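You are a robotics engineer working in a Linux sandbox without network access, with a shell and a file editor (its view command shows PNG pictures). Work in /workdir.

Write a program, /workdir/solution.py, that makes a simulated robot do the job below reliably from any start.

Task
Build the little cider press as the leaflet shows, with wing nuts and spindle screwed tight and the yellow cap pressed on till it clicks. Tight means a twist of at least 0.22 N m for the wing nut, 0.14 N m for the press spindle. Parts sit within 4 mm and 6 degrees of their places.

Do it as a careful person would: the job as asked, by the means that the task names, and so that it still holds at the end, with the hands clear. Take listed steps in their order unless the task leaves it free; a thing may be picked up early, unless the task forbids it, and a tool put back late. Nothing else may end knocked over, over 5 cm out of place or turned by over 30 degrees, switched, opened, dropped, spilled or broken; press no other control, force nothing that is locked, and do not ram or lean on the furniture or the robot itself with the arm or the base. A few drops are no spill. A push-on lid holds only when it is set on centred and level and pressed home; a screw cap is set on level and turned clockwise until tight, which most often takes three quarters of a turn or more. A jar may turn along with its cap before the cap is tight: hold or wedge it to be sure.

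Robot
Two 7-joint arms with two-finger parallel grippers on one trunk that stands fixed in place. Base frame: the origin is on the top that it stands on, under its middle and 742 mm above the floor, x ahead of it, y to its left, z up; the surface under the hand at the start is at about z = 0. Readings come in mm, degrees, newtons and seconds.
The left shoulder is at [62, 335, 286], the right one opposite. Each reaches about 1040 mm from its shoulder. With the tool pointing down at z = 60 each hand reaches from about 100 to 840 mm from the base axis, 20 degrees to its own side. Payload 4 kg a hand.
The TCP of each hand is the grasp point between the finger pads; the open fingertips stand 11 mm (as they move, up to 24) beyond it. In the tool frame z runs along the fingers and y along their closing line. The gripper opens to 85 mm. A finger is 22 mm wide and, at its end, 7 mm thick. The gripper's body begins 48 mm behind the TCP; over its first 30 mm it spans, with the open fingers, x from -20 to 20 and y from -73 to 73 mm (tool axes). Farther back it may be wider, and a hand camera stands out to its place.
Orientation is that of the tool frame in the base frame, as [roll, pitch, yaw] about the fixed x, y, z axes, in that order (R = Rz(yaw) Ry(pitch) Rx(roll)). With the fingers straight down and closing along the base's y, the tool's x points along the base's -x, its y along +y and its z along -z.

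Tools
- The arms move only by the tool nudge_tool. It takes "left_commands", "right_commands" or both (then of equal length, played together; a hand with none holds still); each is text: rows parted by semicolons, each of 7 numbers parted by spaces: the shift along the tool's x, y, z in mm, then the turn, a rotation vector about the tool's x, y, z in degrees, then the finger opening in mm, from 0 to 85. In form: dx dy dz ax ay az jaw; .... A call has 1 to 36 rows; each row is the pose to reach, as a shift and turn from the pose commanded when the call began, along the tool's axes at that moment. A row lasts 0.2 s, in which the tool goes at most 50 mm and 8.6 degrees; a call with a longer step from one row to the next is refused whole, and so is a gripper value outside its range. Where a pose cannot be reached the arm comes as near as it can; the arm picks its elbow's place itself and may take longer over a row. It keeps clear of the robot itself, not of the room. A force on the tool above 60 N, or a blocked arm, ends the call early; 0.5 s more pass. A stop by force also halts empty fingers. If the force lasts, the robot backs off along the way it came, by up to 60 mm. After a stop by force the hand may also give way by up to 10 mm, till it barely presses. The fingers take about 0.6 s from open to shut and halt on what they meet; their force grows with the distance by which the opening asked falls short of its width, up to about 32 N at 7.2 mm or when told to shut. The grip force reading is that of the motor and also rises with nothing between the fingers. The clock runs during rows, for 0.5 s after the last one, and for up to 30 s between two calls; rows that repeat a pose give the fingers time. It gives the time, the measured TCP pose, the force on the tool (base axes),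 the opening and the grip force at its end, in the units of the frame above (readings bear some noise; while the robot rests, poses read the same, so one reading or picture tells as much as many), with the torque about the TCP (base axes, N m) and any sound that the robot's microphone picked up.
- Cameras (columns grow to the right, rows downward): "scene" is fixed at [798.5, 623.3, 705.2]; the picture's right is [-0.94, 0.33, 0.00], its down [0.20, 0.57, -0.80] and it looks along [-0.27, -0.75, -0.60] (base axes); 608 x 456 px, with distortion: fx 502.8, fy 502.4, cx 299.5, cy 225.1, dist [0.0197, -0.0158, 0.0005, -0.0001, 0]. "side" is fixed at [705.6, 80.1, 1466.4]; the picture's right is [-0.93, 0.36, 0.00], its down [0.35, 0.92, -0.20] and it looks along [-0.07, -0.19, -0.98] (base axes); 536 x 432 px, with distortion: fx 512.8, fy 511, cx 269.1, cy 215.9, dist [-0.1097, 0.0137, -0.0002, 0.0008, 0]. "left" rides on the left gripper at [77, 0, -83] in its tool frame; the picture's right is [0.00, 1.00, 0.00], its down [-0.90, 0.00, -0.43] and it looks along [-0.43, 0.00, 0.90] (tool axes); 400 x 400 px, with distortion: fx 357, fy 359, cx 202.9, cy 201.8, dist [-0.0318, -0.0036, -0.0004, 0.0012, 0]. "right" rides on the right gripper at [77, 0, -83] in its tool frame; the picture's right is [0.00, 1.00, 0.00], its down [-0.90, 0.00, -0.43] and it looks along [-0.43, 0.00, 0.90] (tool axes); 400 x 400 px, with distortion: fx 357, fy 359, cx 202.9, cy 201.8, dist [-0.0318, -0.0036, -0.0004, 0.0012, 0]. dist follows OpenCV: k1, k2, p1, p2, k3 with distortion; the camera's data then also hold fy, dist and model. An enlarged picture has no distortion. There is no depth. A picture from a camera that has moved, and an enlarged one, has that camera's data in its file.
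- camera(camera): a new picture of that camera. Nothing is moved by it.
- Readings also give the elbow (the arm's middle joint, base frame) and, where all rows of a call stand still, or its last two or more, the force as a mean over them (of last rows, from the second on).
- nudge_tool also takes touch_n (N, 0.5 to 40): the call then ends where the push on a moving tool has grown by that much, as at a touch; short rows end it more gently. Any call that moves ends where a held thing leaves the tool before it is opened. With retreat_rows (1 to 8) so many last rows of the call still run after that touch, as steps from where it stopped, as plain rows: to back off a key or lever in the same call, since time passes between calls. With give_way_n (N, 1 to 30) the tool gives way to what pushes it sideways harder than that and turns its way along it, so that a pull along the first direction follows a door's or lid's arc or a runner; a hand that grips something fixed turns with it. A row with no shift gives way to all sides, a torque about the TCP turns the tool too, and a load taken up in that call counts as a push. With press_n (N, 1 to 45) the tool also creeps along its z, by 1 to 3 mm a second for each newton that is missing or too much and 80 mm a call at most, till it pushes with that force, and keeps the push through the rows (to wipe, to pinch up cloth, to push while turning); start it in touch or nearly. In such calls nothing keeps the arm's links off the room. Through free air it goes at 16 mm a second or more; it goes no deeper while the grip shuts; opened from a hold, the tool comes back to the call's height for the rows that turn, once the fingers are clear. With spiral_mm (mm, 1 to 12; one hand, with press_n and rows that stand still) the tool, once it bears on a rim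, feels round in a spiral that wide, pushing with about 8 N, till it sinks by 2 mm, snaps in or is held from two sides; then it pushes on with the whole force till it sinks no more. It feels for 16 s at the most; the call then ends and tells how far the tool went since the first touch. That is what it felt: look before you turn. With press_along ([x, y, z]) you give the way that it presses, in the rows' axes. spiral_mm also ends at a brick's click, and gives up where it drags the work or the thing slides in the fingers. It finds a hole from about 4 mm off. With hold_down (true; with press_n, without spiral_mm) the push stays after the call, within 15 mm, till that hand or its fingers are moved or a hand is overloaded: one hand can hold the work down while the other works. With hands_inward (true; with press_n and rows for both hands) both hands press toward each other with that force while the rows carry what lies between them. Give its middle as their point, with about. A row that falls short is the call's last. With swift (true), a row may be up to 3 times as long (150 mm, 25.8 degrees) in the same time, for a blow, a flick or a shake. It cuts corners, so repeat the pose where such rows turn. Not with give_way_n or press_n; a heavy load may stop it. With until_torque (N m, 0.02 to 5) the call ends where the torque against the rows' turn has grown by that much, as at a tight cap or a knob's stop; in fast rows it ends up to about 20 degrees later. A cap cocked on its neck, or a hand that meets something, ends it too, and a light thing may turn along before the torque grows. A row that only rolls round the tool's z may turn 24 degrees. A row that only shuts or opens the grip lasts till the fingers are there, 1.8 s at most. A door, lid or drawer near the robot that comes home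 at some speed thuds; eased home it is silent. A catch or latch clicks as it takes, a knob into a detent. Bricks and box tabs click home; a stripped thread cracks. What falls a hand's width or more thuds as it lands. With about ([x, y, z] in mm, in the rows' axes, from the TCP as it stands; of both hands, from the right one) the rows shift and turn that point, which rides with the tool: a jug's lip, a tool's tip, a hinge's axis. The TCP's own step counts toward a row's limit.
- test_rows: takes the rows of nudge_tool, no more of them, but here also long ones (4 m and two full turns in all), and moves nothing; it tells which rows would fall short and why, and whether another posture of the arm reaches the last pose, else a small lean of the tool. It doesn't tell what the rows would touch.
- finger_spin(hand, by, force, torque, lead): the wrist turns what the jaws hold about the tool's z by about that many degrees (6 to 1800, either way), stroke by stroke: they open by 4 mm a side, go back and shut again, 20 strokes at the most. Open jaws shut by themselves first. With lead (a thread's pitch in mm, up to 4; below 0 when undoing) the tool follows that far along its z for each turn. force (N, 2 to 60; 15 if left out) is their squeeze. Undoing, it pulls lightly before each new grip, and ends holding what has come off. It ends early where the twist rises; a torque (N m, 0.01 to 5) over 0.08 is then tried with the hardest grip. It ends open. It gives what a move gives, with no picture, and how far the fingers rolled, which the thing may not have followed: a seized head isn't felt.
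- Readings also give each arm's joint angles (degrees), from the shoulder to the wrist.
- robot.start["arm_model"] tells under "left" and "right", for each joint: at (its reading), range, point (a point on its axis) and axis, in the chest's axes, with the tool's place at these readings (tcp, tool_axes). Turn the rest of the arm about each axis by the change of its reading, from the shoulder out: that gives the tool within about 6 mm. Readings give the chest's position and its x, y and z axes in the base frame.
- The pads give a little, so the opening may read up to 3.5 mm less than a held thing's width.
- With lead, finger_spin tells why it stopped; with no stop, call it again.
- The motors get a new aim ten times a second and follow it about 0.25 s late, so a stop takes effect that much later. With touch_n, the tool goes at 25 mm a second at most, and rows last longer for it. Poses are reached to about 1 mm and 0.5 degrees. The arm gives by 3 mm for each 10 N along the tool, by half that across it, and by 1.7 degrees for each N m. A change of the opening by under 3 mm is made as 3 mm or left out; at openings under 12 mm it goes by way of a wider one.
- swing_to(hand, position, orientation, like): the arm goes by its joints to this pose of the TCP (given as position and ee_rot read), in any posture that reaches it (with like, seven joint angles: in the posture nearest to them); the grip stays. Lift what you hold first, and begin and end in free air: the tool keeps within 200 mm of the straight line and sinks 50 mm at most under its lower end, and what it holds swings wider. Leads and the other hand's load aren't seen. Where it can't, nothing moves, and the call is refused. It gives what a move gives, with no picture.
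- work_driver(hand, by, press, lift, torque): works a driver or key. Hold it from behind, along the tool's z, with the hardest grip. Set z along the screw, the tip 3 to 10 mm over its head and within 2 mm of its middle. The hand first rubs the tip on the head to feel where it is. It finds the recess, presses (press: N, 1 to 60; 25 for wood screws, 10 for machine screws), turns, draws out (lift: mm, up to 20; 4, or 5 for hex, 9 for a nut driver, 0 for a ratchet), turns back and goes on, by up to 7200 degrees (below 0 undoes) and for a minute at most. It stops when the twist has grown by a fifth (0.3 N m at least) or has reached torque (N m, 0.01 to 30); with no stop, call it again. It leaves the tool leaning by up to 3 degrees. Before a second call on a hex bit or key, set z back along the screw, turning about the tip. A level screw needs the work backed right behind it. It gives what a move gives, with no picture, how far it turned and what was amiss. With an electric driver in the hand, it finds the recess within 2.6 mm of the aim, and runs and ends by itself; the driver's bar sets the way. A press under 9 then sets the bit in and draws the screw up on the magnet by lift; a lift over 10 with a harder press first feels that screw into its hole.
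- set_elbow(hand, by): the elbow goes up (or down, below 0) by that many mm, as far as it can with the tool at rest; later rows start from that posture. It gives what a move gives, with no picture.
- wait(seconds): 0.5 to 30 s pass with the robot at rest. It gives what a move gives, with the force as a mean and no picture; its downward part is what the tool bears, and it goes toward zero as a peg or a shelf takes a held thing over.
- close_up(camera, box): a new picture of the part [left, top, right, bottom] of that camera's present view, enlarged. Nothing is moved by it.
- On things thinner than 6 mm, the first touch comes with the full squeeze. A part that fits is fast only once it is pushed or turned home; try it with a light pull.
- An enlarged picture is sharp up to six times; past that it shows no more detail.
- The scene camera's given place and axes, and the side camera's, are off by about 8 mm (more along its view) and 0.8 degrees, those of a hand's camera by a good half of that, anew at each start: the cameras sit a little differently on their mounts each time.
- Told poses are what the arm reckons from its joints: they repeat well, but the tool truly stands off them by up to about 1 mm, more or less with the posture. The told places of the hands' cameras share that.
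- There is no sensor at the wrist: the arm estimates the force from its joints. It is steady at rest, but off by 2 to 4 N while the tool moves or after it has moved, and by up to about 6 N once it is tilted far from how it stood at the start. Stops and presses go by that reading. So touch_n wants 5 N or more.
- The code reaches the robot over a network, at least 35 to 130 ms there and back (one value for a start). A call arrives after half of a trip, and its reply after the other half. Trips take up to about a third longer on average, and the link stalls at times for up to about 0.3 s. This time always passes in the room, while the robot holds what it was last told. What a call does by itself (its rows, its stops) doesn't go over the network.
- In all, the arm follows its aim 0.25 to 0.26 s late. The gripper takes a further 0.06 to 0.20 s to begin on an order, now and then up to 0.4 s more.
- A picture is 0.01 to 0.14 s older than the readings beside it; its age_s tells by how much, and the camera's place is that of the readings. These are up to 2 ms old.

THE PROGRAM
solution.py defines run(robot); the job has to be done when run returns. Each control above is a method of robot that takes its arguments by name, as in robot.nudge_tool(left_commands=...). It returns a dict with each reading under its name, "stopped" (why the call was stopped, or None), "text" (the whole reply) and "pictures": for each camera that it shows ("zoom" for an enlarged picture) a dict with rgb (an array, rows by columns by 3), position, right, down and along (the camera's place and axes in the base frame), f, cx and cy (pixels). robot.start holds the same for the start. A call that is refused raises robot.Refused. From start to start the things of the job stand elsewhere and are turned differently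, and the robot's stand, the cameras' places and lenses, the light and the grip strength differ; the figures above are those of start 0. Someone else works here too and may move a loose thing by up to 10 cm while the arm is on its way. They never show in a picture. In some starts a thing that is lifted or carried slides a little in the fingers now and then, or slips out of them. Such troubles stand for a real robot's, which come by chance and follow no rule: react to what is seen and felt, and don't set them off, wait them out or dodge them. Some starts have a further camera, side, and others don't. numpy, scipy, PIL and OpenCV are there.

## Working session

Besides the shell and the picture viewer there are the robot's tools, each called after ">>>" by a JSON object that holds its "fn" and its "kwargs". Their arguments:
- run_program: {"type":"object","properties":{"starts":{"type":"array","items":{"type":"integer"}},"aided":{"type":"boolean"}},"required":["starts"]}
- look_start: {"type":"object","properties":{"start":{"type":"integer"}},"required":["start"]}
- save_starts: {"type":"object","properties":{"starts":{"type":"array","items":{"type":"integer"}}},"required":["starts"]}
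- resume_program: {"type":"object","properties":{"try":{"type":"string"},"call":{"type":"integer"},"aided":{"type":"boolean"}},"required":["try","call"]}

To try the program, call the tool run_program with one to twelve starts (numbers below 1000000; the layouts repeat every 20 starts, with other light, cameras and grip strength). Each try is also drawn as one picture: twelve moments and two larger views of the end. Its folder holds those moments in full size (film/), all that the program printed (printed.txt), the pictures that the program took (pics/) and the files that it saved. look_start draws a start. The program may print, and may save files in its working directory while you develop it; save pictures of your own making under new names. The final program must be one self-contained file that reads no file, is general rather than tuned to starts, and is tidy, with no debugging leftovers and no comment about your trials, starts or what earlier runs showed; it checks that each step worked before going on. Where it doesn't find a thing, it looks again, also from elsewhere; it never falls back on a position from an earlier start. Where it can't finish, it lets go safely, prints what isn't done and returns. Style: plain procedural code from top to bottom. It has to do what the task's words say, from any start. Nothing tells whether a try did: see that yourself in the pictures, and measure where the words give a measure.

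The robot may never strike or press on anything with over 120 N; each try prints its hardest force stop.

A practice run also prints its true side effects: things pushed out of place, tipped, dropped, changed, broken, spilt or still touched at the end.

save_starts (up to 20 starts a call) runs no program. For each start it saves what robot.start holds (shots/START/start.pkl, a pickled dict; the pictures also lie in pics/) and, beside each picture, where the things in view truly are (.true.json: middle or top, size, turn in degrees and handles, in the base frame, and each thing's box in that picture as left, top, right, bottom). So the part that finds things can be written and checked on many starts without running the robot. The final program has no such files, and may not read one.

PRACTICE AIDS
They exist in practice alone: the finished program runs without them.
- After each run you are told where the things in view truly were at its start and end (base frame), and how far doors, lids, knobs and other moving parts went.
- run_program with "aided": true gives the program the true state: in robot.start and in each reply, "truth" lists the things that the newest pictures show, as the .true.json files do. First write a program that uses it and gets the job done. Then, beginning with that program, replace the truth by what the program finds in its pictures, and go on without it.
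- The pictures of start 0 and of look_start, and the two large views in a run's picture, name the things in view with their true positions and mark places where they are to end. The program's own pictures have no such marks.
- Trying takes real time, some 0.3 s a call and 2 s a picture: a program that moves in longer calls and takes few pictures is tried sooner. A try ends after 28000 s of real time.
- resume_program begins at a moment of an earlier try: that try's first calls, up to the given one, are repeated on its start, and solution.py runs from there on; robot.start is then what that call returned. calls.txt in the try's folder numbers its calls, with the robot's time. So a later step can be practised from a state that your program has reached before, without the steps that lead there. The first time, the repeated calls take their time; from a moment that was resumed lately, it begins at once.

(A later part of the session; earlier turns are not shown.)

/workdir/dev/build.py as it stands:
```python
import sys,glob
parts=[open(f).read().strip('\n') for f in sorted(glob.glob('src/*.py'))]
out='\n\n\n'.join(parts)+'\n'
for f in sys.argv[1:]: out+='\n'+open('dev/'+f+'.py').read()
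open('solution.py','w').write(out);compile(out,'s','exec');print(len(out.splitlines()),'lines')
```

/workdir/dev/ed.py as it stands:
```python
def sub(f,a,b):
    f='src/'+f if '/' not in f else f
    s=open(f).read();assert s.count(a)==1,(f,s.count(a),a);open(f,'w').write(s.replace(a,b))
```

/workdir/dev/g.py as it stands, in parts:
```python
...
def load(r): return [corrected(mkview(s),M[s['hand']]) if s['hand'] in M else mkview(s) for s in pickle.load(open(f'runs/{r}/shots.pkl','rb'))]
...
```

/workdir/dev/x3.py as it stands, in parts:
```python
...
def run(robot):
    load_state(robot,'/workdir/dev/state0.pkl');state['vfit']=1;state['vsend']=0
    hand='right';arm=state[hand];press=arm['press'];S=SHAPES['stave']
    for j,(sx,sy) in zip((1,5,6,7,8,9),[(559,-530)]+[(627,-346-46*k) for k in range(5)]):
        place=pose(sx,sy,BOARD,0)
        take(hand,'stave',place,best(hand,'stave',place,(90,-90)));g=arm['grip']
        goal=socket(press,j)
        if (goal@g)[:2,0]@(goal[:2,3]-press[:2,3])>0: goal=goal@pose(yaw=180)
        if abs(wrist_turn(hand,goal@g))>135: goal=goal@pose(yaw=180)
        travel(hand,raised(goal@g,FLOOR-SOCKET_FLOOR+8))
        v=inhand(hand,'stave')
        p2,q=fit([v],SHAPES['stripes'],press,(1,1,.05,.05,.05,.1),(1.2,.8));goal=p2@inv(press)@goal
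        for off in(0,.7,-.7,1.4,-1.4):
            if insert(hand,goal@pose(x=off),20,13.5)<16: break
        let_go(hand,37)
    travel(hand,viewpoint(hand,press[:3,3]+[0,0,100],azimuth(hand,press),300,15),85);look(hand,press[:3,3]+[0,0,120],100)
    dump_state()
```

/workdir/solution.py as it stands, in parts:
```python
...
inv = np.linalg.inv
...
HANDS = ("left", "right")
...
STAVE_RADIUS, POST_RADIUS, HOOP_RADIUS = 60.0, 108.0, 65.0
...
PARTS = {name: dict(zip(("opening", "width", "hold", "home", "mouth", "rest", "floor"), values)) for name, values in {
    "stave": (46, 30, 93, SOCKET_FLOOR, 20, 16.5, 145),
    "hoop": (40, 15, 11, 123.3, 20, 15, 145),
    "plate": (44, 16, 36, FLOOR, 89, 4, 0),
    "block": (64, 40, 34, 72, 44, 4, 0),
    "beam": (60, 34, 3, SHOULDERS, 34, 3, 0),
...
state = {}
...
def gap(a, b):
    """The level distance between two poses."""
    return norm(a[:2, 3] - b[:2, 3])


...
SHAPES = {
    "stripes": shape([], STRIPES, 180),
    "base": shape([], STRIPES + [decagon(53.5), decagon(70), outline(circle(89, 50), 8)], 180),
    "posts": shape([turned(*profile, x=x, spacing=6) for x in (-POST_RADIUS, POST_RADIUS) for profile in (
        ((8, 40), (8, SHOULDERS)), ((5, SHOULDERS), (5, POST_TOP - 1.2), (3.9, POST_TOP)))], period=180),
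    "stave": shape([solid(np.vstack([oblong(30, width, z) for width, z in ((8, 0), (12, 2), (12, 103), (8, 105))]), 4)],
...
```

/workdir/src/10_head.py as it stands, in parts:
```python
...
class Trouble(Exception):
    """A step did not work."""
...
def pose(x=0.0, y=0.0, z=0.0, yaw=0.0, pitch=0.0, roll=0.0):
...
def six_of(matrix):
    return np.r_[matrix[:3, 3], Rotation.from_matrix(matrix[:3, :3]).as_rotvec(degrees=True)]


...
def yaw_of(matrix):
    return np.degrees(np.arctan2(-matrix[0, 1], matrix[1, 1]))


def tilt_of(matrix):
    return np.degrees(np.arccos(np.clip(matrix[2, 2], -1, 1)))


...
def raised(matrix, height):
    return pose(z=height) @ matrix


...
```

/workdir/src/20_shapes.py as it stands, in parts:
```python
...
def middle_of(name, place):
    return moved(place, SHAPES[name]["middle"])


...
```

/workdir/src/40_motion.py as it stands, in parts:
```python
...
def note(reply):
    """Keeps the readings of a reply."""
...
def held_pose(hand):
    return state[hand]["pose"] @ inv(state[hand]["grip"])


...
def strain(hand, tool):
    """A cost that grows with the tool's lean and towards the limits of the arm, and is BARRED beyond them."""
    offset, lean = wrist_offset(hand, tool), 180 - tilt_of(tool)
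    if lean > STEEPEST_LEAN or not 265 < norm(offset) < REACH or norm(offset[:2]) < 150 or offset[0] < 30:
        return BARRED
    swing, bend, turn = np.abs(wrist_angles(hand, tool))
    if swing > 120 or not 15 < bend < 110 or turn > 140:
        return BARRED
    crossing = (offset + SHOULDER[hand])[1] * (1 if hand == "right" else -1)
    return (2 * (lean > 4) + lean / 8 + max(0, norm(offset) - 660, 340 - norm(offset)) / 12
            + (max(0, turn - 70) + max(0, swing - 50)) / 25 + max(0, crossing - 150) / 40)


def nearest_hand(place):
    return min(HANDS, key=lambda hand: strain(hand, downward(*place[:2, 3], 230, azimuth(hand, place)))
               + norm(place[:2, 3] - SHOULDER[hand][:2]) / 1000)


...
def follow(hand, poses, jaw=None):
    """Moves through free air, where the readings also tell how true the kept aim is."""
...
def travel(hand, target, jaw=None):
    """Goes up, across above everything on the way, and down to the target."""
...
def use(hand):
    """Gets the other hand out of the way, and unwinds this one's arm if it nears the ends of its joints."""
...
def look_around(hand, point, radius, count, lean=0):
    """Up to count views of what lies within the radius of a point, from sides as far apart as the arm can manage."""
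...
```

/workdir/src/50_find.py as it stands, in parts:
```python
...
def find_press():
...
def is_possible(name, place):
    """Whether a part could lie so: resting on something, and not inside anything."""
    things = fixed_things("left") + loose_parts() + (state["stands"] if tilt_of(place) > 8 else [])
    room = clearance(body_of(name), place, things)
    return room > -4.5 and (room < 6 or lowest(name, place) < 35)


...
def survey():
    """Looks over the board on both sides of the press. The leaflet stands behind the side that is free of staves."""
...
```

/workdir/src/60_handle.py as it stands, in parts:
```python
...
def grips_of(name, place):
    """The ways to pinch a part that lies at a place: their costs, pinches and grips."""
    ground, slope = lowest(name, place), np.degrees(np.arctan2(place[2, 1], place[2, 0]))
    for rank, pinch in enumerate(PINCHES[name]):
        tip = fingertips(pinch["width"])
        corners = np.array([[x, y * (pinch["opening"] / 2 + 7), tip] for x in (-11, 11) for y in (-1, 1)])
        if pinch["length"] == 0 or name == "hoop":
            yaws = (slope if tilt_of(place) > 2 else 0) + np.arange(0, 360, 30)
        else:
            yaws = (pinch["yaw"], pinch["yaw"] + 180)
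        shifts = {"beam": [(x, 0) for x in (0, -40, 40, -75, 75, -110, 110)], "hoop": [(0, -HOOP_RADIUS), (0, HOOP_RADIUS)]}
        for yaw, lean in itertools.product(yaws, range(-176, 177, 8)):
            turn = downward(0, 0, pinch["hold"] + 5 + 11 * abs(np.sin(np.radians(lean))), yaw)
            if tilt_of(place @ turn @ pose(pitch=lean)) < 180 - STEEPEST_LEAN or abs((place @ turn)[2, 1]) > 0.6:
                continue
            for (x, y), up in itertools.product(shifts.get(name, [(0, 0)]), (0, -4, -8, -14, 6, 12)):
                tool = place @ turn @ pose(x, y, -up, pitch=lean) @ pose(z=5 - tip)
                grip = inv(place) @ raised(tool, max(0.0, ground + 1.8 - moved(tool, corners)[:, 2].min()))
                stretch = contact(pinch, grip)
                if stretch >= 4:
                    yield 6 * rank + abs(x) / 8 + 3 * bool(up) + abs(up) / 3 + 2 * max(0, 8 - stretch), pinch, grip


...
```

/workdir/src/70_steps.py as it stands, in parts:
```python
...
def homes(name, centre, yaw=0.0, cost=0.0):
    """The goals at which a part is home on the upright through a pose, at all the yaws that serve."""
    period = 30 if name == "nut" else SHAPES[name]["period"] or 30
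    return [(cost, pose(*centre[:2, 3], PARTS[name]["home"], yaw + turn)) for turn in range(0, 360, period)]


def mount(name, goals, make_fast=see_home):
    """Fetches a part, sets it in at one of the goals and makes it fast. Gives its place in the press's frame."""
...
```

```bash
cd /workdir; grep -h "plan stave\|##\| send" runs/020_start3/log.txt | head -24 | cut -c1-250; echo; grep -h "plan stave\|##\| send" runs/020_start4/log.txt | head -24 | cut -c1-250
```

```text
  92  134.8 plan stave left [ 364.56 -143.97  128.62 -135.14    0.    180.  ]
 109  189.2 plan stave left [ 332.02 -176.33  128.62 -135.02    0.    180.  ]
 125  210.4 plan stave right [ 283.07 -322.27  128.62   46.59    0.    180.  ]
 144  239.1 plan stave right [ 380.18 -224.05  128.62   45.53    0.    180.  ]
 157  257.7   send <genexpr> right 3 {'touch_n': 7} [381.4  98.5 172.8 -27.5   1.  179.8] e [-1.14 -0.22 -3.99  0.04 -0.04  0.1 ] F [-0.3 -0.3  0.6] T [0.01 0.12 0.06] w 30.0 stopped in row 3 (right hand): touch; the commanded pose now lies on the ro
 161  261.2 plan stave right [ 299.62 -209.    128.62   44.69    0.    180.  ]
 177  281.6 plan stave right [ 412.78 -191.9   128.62   45.68    0.    180.  ]
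 193  301.7 plan stave left [ 235.42 -273.28  128.62 -131.85    0.   -180.  ]
 212  334.1 plan stave left [ 267.38 -241.    128.62 -133.53    0.    180.  ]
 254  389.5 plan stave right [ 347.89 -256.84  128.62   44.84    0.    180.  ]
 270  412.6 plan stave right [ 314.97 -290.18  128.62   44.51    0.    180.  ]
 282  430.7   send <genexpr> right 4 {'touch_n': 7} [492.3  81.2 178.2   9.    0.1 179.9] e [-0.23 -0.33 -9.43 -0.07 -0.02  0.01] F [ 1.7  0.3 -0.7] T [-0.07  0.3   0.04] w 30.0 stopped in row 4 (right hand): touch; the commanded pose now lies on the
 313  482.0   send follow left 3 {} [ 563.1  265.6  127.8    0.1   -0.2 -179.9] e [ 0.57 -0.24 -0.45  0.1   0.2  -0.1 ] F [-0.6 -0.2 -1.3] T [-0.1  -0.14 -0.08] w 0.0 stopped in row 3 (left hand): the held thing left the tool; the commanded pose is n
 313  482.0 ## Trying again: the left hand was stopped: stopped in row 3 (left hand): the held thing left the tool; the commanded pose is now the measured one.
 355  549.1   send <genexpr> left 22 {'touch_n': 7} [432.   70.6 118.  -74.8  -0.2 179.9] e [ 0.55  0.26 -3.02  0.1   0.05 -0.08] F [-1.1  1.7  3.1] T [-0.02 -0.06 -0.1 ] w 15.2   [-3.3, 52.2, -67.5, 99.5, 52.7, 66.3, -5.5]
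 356  550.7   send set_jaw left 2 {} [431.9  70.4 118.  -74.8  -0.2 179.9] e [ 0.72  0.41 -3.02  0.1   0.05 -0.08] F [-0.4   0.39 -2.08] T [-0.06 -0.09 -0.01] w 25.7   [-3.3, 52.2, -67.5, 99.5, 52.7, 66.3, -5.5]
 368  575.1   send follow left 18 {} [572.8 267.5 279.9  45.   -8.1 180. ] e [251.68 -40.01 -62.09  -0.12   0.     0.11] F [ 0.6  0.4 -0.2] T [-0.12  0.06 -0.1 ] w 0.0 stopped in row 8 (left hand): the held thing left the tool; the commanded pose is 
 368  575.1 ## Trying again: the left hand was stopped: stopped in row 8 (left hand): the held thing left the tool; the commanded pose is now the measured one.
 410  644.8   send <genexpr> left 12 {'touch_n': 7} [ 431.2   69.3  129.6   44.9   -8.  -179.9] e [ 0.25 -0.08 -2.84  0.04  0.    0.03] F [ 0.1  0.6 -1.1] T [-0.17 -0.14 -0.01] w 39.9 stopped in row 12 (left hand): touch; the commanded pose now lies 
 427  677.2   send <genexpr> left 10 {'touch_n': 7} [ 432.7   72.2  195.4   45.4    0.5 -179.8] e [ 1.11 -0.24 -2.19  0.1  -0.55 -0.24] F [ 0.2  1.1 -4.2] T [ 0.05 -0.02  0.09] w 34.0 stopped in row 10 (left hand): touch; the commanded pose now lies 
 440  704.4   send follow left 17 {} [360.1  -5.3 253.3  15.2  -0.8 179.2] e [  4.7    0.79 -13.6   -1.1    0.8   -0.23] F [ 7.7  6.5 24.7] T [-0.11 -0.03 -0.03] w 20.1   [12.5, 32.0, -57.4, 89.1, 28.5, 73.4, -89.1]
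 440  704.4 ## Trying again: the left hand did not get to [355.  -6. 240.].
 441  708.6   send follow left 17 {} [ 725.6  159.3   70.7   45.7   -0.1 -178.5] e [-4.31 -4.91 18.03  1.2   0.1   0.1 ] F [ 0.1 -1.6 -3.1] T [ 0.24 -0.13  0.03] w 20.1   [5.7, 71.1, -38.1, 34.8, 36.8, 82.4, -72.4]
 441  708.6 ## Stopped: the left hand did not get to [732. 159.  89.].

  92  137.3 plan stave right [ 344.65 -258.03  128.62   43.53    0.    180.  ]
 110  193.1 plan stave right [ 328.86 -177.49  128.62   44.35    0.    180.  ]
 126  214.2 plan stave right [ 361.77 -145.23  128.62   45.03    0.    180.  ]
 143  236.1 plan stave right [ 280.29 -322.78  128.62   45.65    0.    180.  ]
 159  258.9 plan stave left [ 232.57 -274.73  128.62 -133.91    0.    180.  ]
 180  293.7 plan stave right [ 377.22 -224.83  128.62   45.73    0.    180.  ]
 198  320.0 plan stave right [ 409.55 -193.27  128.62   46.16    0.    180.  ]
 240  378.5 plan stave right [ 311.63 -291.61  128.62   46.89    0.    180.  ]
 258  407.3 ## Trying again: the stave is out of reach.
 284  447.1 ## Trying again: the stave is out of reach.
 284  447.1 ## Trying again: the stave is out of reach.
 284  447.1 plan stave left [ 297.72 -208.3   128.62 -127.73    0.    180.  ]
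 298  473.0   send <genexpr> left 2 {'touch_n': 7} [482.   46.6 174.6 -26.8  -0.3 179.9] e [-0.18  0.14 -5.95  0.05  0.08  0.03] F [-0.9  0.4  0.9] T [ 0.03 -0.13 -0.01] w 30.0 stopped in row 2 (left hand): touch; the commanded pose now lies on the r
 307  481.0 plan stave left [  36.64 -278.06  128.62  -58.38    0.    180.  ]
 308  485.0   send follow left 19 {} [ 123.5 -216.7  193.9  -52.3   -0.2  179.9] e [  -6.72 -106.14   -8.28   -0.09    0.21   -6.08] F [-0.3  0.   1.3] T [ 0.08  0.   -0.06] w 46.0   [73.9, 39.0, -17.2, 73.5, 11.5, 68.9, -39.4]
 308  485.0 ## Trying again: the left hand did not get to [  37. -278.  186.].
 334  522.4 plan stave left [ 264.03 -242.36  128.62 -138.41    0.   -180.  ]
 383  607.7   send <genexpr> left 22 {'touch_n': 7} [431.9  71.2 118.2 -74.9   0.  179.9] e [-0.35 -0.4  -2.93 -0.1  -0.02 -0.03] F [-0.1  0.1  1.3] T [0.01 0.09 0.01] w 15.2 stopped in row 22 (left hand): touch; the commanded pose now lies on the ro
 411  664.3   send <genexpr> left 6 {'touch_n': 8} [ 544.4  -41.7   50.1   45.     0.1 -179.7] e [ -0.21  -0.25 -11.85   0.3   -0.1    0.1 ] F [-1.6  1.3  2.5] T [-0.13 -0.11 -0.02] w 60.4 stopped in row 6 (left hand): touch; the commanded pose now l
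 413  666.5 ## Trying again: the beam was not gripped.
 423  685.4 ## Trying again: the beam is not where it was seen.
 427  692.2   send follow left 1 {} [543.5  10.8  67.3  46.   -0.2 179.9] e [ 0.11  1.61 -4.05 -0.1   0.2  -0.14] F [ 0.1 -1.9  2.1] T [ 0.22 -0.07  0.08] w 60.4   [36.0, 49.7, 4.9, 75.4, -4.3, 54.9, -76.3]
 428  693.5   send <genexpr> left 7 {'touch_n': 8} [ 543.9   11.2   64.5   45.9   -0.2 -179.7] e [  0.68   1.61 -26.25   0.3    0.2   -0.04] F [1.7 0.  1.6] T [-0.08  0.23  0.  ] w 60.4 stopped in row 3 (left hand): touch; the commanded pose now lies
 430  695.7 ## Trying again: the beam was not gripped.
```

```bash
cd /workdir; python3 - <<'E'
import sys;sys.path.insert(0,'/workdir/dev')
from ed import sub
sub('60_handle.py','(0, -4, -8, -14, 6, 12)','(0, -4, -8, -14, 6, 13.5)')
sub('60_handle.py','yield 6 * rank','yield (12 if name == "nut" else 6) * rank')
sub('40_motion.py','max(0, crossing - 150) / 40','max(0, crossing - 150) / 20')
E
cat > dev/hook.py <<'E'

# ---- dev hook
import pickle as _pk, time as _tm, sys as _sys, traceback as _tb
np.set_printoptions(suppress=True,precision=2,linewidth=250,legacy='1.25')
_V=[];_T0=_tm.time();_N=[0,0.0];_LOG=open('log.txt','w',buffering=1)
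_print=print
def log(*a): _print('%4d %6.1f'%tuple(_N),*a,file=_LOG)
def print(*a): log('##',*a);_print('%4d'%_N[0],*a)
def P6(m): return None if m is None else np.r_[m[:3,3],Rotation.from_matrix(m[:3,:3]).as_euler('xyz',degrees=True)[::-1]].round(1)
def _who(k=2):
    f=_sys._getframe(k);out=[]
    while f and len(out)<2:
        if f.f_code.co_name not in('g','<genexpr>','<listcomp>','follow','glide','look_around','send','look'): out.append(f.f_code.co_name)
        f=f.f_back
    return '<'.join(out)
_look=look
def look(hand,*a,**k):
    v=_look(hand,*a,**k);v['n']=len(_V);v['hand']=hand;v['width']=state[hand]['width'];_V.append(v['n']);v['by']=_who();v['call']=_N[0]
    with open('views.pkl','ab') as f: _pk.dump({k:v[k] for k in('pose','tool','f','centre','rgb','n','hand','width','by','call')},f)
    return v
_fit=fit;_F=[]
def fit(views,thing,place,*a,**k):
    r=_fit(views,thing,place,*a,**k)
    name=[n for n,s in SHAPES.items() if s is thing]
    d=dict(name=name[0] if name else '?',views=[v.get('n') for v in views],cams=[v['pose'] for v in views],start=place,place=r[0],q=r[1]);_F.append(d)
    with open('fits.pkl','ab') as f: _pk.dump(d,f)
    return r
_send=send
def send(hand,poses,jaw=None,**o):
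    who=_who();a=state[hand];r=None
    try:
        r=_send(hand,poses,jaw,**o);return r
    finally:
        e=six_of(inv(poses[-1])@a['pose']);stop=(r['stopped'] if r else 'EXC') or ''
        extra={k:v for k,v in (r or {}).items() if not k.startswith(('left','right','chest','text','time','stopped','pictures')) or 'short' in k}
        if stop or np.abs(e).max()>2.5 or extra or who.startswith(('tighten','press_on')) or (who.startswith('roll') and jaw==0) or (a['load'] and abs(a['width']-a['pinch']['width'])>2.5 and a['jaw']==0):
            log('  send',who,hand,len(poses),P6(a['pose']),'e',e.round(1),'F',a['force'].round(1),'T',a['torque'],'w',a['width'],stop.replace('the force on the tool changed by as much as was asked','touch').split(';')[0][:90],extra or '', a['joints'] if np.abs(e).max()>2.5 and not stop else '')
def _wrap(name,fmt):
    f=globals()[name]
    def g(*a,**k):
        n=len(_F);t=_tm.process_time();pre=state[a[0]].get('grip') if a and isinstance(a[0],str) and a[0] in HANDS else None
        try: r=f(*a,**k)
        except Trouble:
            if name=='measure_hold': log(name,'FAILED',_q(_F[n:]))
            raise
        t=_tm.process_time()-t;log(name,fmt(a,r,_F[n:],pre),'cpu %.0f'%t if t>3 else '');return r
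    globals()[name]=g
_q=lambda F:'v%s q'%(F[-1]['views'] if F else '')+' '.join('%.2f'%f['q'] for f in F[:9])
_D=lambda a,b:None if b is None else six_of(inv(a)@b).round(1)
_wrap('inspect',lambda a,r,F,p:f"{a[0]} {a[1]} {P6(r)} d {_D(a[2],r)} {_q(F)}")
_wrap('measure_hold',lambda a,r,F,p:f"{a[0]} {state[a[0]]['load']} w {state[a[0]]['width']} d {_D(p,state[a[0]]['grip'])} free {_D(p,inv(max(F[1:],key=lambda f:f['q'])['place'])@r['tool'])} {_q(F)}")
_wrap('locate',lambda a,r,F,p:f"{a[1]} {a[2]} {_D(a[3],r)} {_q(F)}")
_wrap('spot',lambda a,r,F,p:f"{a[1]} v{[v['n'] for v in a[0]]} "+' '.join('%.2f%s%s'%(q,np.r_[middle_of(a[1],P),tilt_of(P)].round().astype(int).tolist(),'' if is_possible(a[1],P) else 'x') for P,q in r[:PARTS[a[1]]['count']+3]))
_wrap('pin_down',lambda a,r,F,p:f"{a[1]} {middle_of(a[1],r[0]).round(1)} {P6(r[0])[3:]} possible {is_possible(a[1],r[0])} {_q(F)}")
_wrap('search',lambda a,r,F,p:f"{a[0]} {a[1].round()} -> {P6(r)}")
_wrap('plan',lambda a,r,F,p:f"{a[0]} {len(a[2])} goals "+('None' if r is None else f"{r[0]} w{r[2]['width']}/{r[2]['opening']} grip {P6(r[3])} tool {P6(r[1]@r[3])} joints {state[r[0]]['joints']}"))
_wrap('calibrate',lambda a,r,F,p:f"{a[0]} {r} {P6(state[a[0]]['press'])} {six_of(inv(state[a[0]]['told mount'])@state[a[0]]['mount'])}")
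_wrap('tighten',lambda a,r,F,p:f"{a[:2]} {r}")
_let_go=let_go
def let_go(hand,*a):
    if state[hand]['load']: log('let_go',state[hand]['load'],'in press frame',P6(inv(state[hand]['press'])@held_pose(hand)))
    return _let_go(hand,*a)
def dump_state(name='state.pkl'):
    _pk.dump({k:v for k,v in state.items() if k!='robot'},open(name,'wb'))
def load_state(robot,path):
    state.update(_pk.load(open(path,'rb')));state['robot']=robot
    note(robot.wait(seconds=.5))
    for h in HANDS: state[h]['aim']=state[h]['pose']
class _R:
    def __init__(s,r): s.r=r;s.start=r.start;s.Refused=r.Refused
    def __getattr__(s,n):
        def f(*a,**k):
            x=getattr(s.r,n)(*a,**k);_N[0]+=1;_N[1]=x.get('time_s',_N[1])
            if n=='swing_to': log('swing',k,x['text'][:200],x[k['hand']+'_joint angles'])
            return x
        return f
_whereabouts=whereabouts
def whereabouts(name):
    log('=====',name,'real %.0f'%(_tm.time()-_T0))
    if name!='stave' or len(state['built'])==1 or state['trail'] is not None: dump_state('state_%d.pkl'%_N[0])
    return _whereabouts(name)
_run=run
def run(robot):
    try: _run(_R(robot))
    except Exception: log(_tb.format_exc());_print(_tb.format_exc()[-600:])
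    log('end real %.0f'%(_tm.time()-_T0));dump_state()
E
cat > dev/drop.py <<'E'

# ---- dev: forced drops
_rng=np.random.default_rng(int(abs(_tm.time()*1000))%100000)
DROPS={}
_insert=insert
def insert(hand,goal):
    arm=state[hand];name=arm['load']
    if DROPS.get(name) and DROPS[name].pop(0):
        rec=[];g=globals();f=g['follow']
        class Stop(Exception): pass
        def grab(h,poses,jaw=None): rec.extend(poses);raise Stop
        g['follow']=grab
        try: travel(hand,raised(goal@arm['grip'],PARTS[name]['mouth']+12))
        except Stop: pass
        g['follow']=f
        k=max(1,int(len(rec)*_rng.uniform(.1,.85)));arm['load']=None
        rows=rec[:k+2][-30:] if k+2<=30 else None
        if rows is None: follow(hand,rec[:k-20]);rows=rec[k-20:k+2]
        text='; '.join(' '.join('%.3f'%v for v in [*six_of(inv(arm['aim'])@p),0 if i<len(rows)-3 else 85]) for i,p in enumerate(rows))
        r=note(state['robot'].nudge_tool(**{hand+'_commands':text}));arm.update(aim=arm['pose'],jaw=85)
        state['trail']=middle_of(name,held_pose(hand));log('FORCED DROP',name,state['trail'].round(),r.get('heard'))
        raise Trouble('forced drop')
    return _insert(hand,goal)
E
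cat > dev/x11.py <<'E'

def build(done):
    find_press();survey()
    c=np.mean([middle_of('stave',p) for p in state['found']['stave']],axis=0);h=use(nearest_hand(pose(*c)))
    log('stave views',[v['n'] for v in look_around(h,c+[0,0,25],135,5,6)])
    DROPS['stave']=[0,1,0,1,0,1]
    sockets = [pose(yaw=yaw) @ pose(STAVE_RADIUS, yaw=90) for yaw in (180, 0, 216, 324, 144, 36, 252, 288, 108, 72)]
    for k in range(4):
        if k==1: state['right']['joints']=[120]*7;use('right')
        stave = mount("stave", [goal for rank, socket in enumerate(sockets) for goal in homes("stave", socket, yaw_of(socket), 4 * rank)])
        sockets = [socket for socket in sockets if gap(socket, stave) > 10]
E
python3 dev/build.py hook drop x11
```

```text
1543 lines
```

>>> {"fn": "run_program", "kwargs": {"starts": [0,2,6]}}

```text
start 0: the program ran to its end; ended at 653 s after 357 calls; force stops 0; side effects: none; picture: runs/021_start0/film.png
truly, at the start (base frame, mm): oak stave middle [627.0, -530.0, 65.0], turned 90.0 degrees; oak stave middle [627.0, -484.0, 65.0], turned 90.0 degrees; oak stave middle [627.0, -438.0, 65.0], turned 90.0 degrees; oak stave middle [627.0, -392.0, 65.0], turned 90.0 degrees; oak stave middle [627.0, -346.0, 65.0], turned 90.0 degrees; oak stave middle [559.0, -530.0, 65.0], turned 90.0 degrees; oak stave middle [559.0, -484.0, 65.0], turned 90.0 degrees; oak stave middle [559.0, -438.0, 65.0], turned 90.0 degrees; oak stave middle [559.0, -392.0, 65.0], turned 90.0 degrees; oak stave middle [559.0, -346.0, 65.0], turned 90.0 degrees; steel hoop middle [430.0, -435.0, 24.0], turned 90.0 degrees; pressing plate middle [410.0, 85.0, 41.0], turned 90.0 degrees; pressing block middle [395.0, 220.0, 40.0], turned 90.0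 degrees; cross beam middle [615.0, -145.0, 22.0], turned 90.0 degrees; press handle middle [515.0, 115.0, 19.0], turned 90.0 degrees; wing nut middle [605.0, 130.0, 24.0], turned 90.0 degrees
truly, at the end (base frame, mm): oak stave middle [627.0, -530.0, 65.0], turned 90.0 degrees; oak stave middle [627.0, -484.0, 65.0], turned 90.0 degrees; oak stave middle [455.0, -205.0, 91.0], turned -90.0 degrees; oak stave middle [631.0, 222.0, 27.0], turned -3.0 degrees; oak stave middle [419.0, -193.0, 91.0], turned -126.0 degrees; oak stave middle [493.0, -292.0, 43.0], turned 158.0 degrees; oak stave middle [559.0, -484.0, 65.0], turned 90.0 degrees; oak stave middle [574.0, -254.0, 18.0], turned -6.0 degrees; oak stave middle [455.0, -85.0, 91.0], turned -90.0 degrees; oak stave middle [420.0, -96.0, 91.0], turned 126.0 degrees; steel hoop middle [430.0, -435.0, 24.0], turned 90.0 degrees; pressing plate middle [410.0, 85.0, 41.0], turned 90.0 degrees; pressing block middle [395.0, 220.0, 40.0], turned 90.0 degrees; cross beam middle [615.0, -145.0, 22.0], turned 90.0 degrees; press handle middle [515.0, 115.0, 19.0], turned 90.0 degrees; wing nut middle [605.0, 130.0, 24.0], turned 90.0 degrees
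 135 Trying again: forced drop.
 195 Trying again: forced drop.
 226 Trying again: the stave needs another grip.
 282 Trying again: forced drop.
 312 Trying again: the stave was not gripped.
 357 Not done: staves, hoop, plate, block, beam, wing nuts, spindle, handle, cap.

start 2: the program ran to its end; ended at 642 s after 356 calls; force stops 1, the hardest at 74 N; side effects: none; picture: runs/021_start2/film.png
truly, at the start (base frame, mm): oak stave middle [577.0, -480.0, 65.0], turned 90.0 degrees; oak stave middle [577.0, -434.0, 65.0], turned 90.0 degrees; oak stave middle [577.0, -388.0, 65.0], turned 90.0 degrees; oak stave middle [577.0, -342.0, 65.0], turned 90.0 degrees; oak stave middle [577.0, -296.0, 65.0], turned 90.0 degrees; oak stave middle [509.0, -480.0, 65.0], turned 90.0 degrees; oak stave middle [509.0, -434.0, 65.0], turned 90.0 degrees; oak stave middle [509.0, -388.0, 65.0], turned 90.0 degrees; oak stave middle [509.0, -342.0, 65.0], turned 90.0 degrees; oak stave middle [509.0, -296.0, 65.0], turned 90.0 degrees; steel hoop middle [380.0, -385.0, 24.0], turned 90.0 degrees; pressing plate middle [360.0, 135.0, 41.0], turned 90.0 degrees; pressing block middle [345.0, 270.0, 40.0], turned 90.0 degrees; cross beam middle [565.0, -95.0, 22.0], turned 90.0 degrees; press handle middle [465.0, 165.0, 19.0], turned 90.0 degrees; wing nut middle [555.0, 180.0, 24.0], turned 90.0 degrees
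truly, at the end (base frame, mm): oak stave middle [578.0, -479.0, 65.0], turned 90.0 degrees; oak stave middle [577.0, -438.0, 65.0], turned 90.0 degrees; oak stave middle [578.0, -410.0, 75.0], turned 90.0 degrees; oak stave middle [405.0, -155.0, 91.0], turned -90.0 degrees; oak stave middle [370.0, -47.0, 91.0], turned -54.0 degrees; oak stave middle [370.0, -143.0, 91.0], turned -126.0 degrees; oak stave middle [401.0, -355.0, 35.0], turned 59.0 degrees; oak stave middle [492.0, -257.0, 39.0], turned 90.0 degrees; oak stave middle [498.0, -188.0, 43.0], turned -159.0 degrees; oak stave middle [405.0, -35.0, 91.0], turned 90.0 degrees; steel hoop middle [380.0, -385.0, 24.0], turned 90.0 degrees; pressing plate middle [360.0, 135.0, 41.0], turned 90.0 degrees; pressing block middle [345.0, 270.0, 40.0], turned 90.0 degrees; cross beam middle [565.0, -95.0, 22.0], turned 90.0 degrees; press handle middle [465.0, 165.0, 19.0], turned 90.0 degrees; wing nut middle [555.0, 180.0, 24.0], turned 90.0 degrees
 113 Trying again: the stave slipped out of the fingers.
 144 Trying again: forced drop.
 197 Trying again: forced drop.
 213 Trying again: the stave is not where it was seen.
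 259 Trying again: the stave has shifted.
 270 Trying again: forced drop.
 292 Trying again: the right hand was stopped in row 18 (right hand): the force on the tool passed its limit at 74 N (the readings are from after the stop); the commanded pose is now the measured one.
 356 Not done: staves, hoop, plate, block, beam, wing nuts, spindle, handle, cap.

start 6: the program ran to its end; ended at 913 s after 482 calls; force stops 0; side effects: none; picture: runs/021_start6/film.png
truly, at the start (base frame, mm): oak stave middle [281.0, -323.0, 65.0], turned 45.0 degrees; oak stave middle [313.0, -291.0, 65.0], turned 45.0 degrees; oak stave middle [346.0, -258.0, 65.0], turned 45.0 degrees; oak stave middle [378.0, -226.0, 65.0], turned 45.0 degrees; oak stave middle [411.0, -193.0, 65.0], turned 45.0 degrees; oak stave middle [233.0, -275.0, 65.0], turned 45.0 degrees; oak stave middle [265.0, -243.0, 65.0], turned 45.0 degrees; oak stave middle [298.0, -210.0, 65.0], turned 45.0 degrees; oak stave middle [330.0, -177.0, 65.0], turned 45.0 degrees; oak stave middle [363.0, -145.0, 65.0], turned 45.0 degrees; steel hoop middle [209.0, -117.0, 24.0], turned 45.0 degrees; pressing plate middle [562.0, 265.0, 41.0], turned 45.0 degrees; pressing block middle [647.0, 371.0, 40.0], turned 45.0 degrees; cross beam middle [544.0, -42.0, 22.0], turned 45.0 degrees; press handle middle [658.0, 212.0, 19.0], turned 45.0 degrees; wing nut middle [732.0, 159.0, 24.0], turned 45.0 degrees
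truly, at the end (base frame, mm): oak stave middle [281.0, -323.0, 65.0], turned 45.0 degrees; oak stave middle [313.0, -291.0, 65.0], turned 45.0 degrees; oak stave middle [351.0, -253.0, 62.0], turned 45.0 degrees; oak stave middle [524.0, 185.0, 34.0], turned 45.0 degrees; oak stave middle [177.0, -87.0, 36.0], turned 136.0 degrees; oak stave middle [474.0, 113.0, 91.0], turned -135.0 degrees; oak stave middle [301.0, -12.0, 27.0], turned 39.0 degrees; oak stave middle [298.0, -210.0, 65.0], turned 45.0 degrees; oak stave middle [413.0, 27.0, 64.0], turned -87.0 degrees; oak stave middle [186.0, 57.0, 6.0], turned -83.0 degrees; steel hoop middle [209.0, -117.0, 24.0], turned 45.0 degrees; pressing plate middle [563.0, 267.0, 41.0], turned 46.0 degrees; pressing block middle [647.0, 371.0, 40.0], turned 45.0 degrees; cross beam middle [545.0, -42.0, 22.0], turned 45.0 degrees; press handle middle [658.0, 212.0, 19.0], turned 45.0 degrees; wing nut middle [732.0, 159.0, 24.0], turned 45.0 degrees
 138 Trying again: forced drop.
 181 Trying again: the stave is not home.
 204 Trying again: forced drop.
 281 Trying again: the stave lies askew in the fingers.
 306 Trying again: the stave lies where the fingers cannot get at it.
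 317 Trying again: forced drop.
 353 Trying again: the stave slipped out of the fingers.
 377 Trying again: the stave lies where the fingers cannot get at it.
 382 Trying again: the stave is not where it was seen.
 471 Trying again: the stave cannot be set in as it lies in the fingers.
 473 Trying again: the right hand did not get to [ 342. -263.  164.].
 475 Trying again: the right hand did not get to [ 342. -263.  164.].
 477 Trying again: the right hand did not get to [ 342. -263.  164.].
 479 Trying again: the right hand did not get to [ 342. -263.  164.].
 479 Stopped: the stave could not be mounted.
 481 The right hand could not clear up: the right hand did not get to [ 342. -263.  164.].
 482 Not done: staves, hoop, plate, block, beam, wing nuts, spindle, handle, cap.
```

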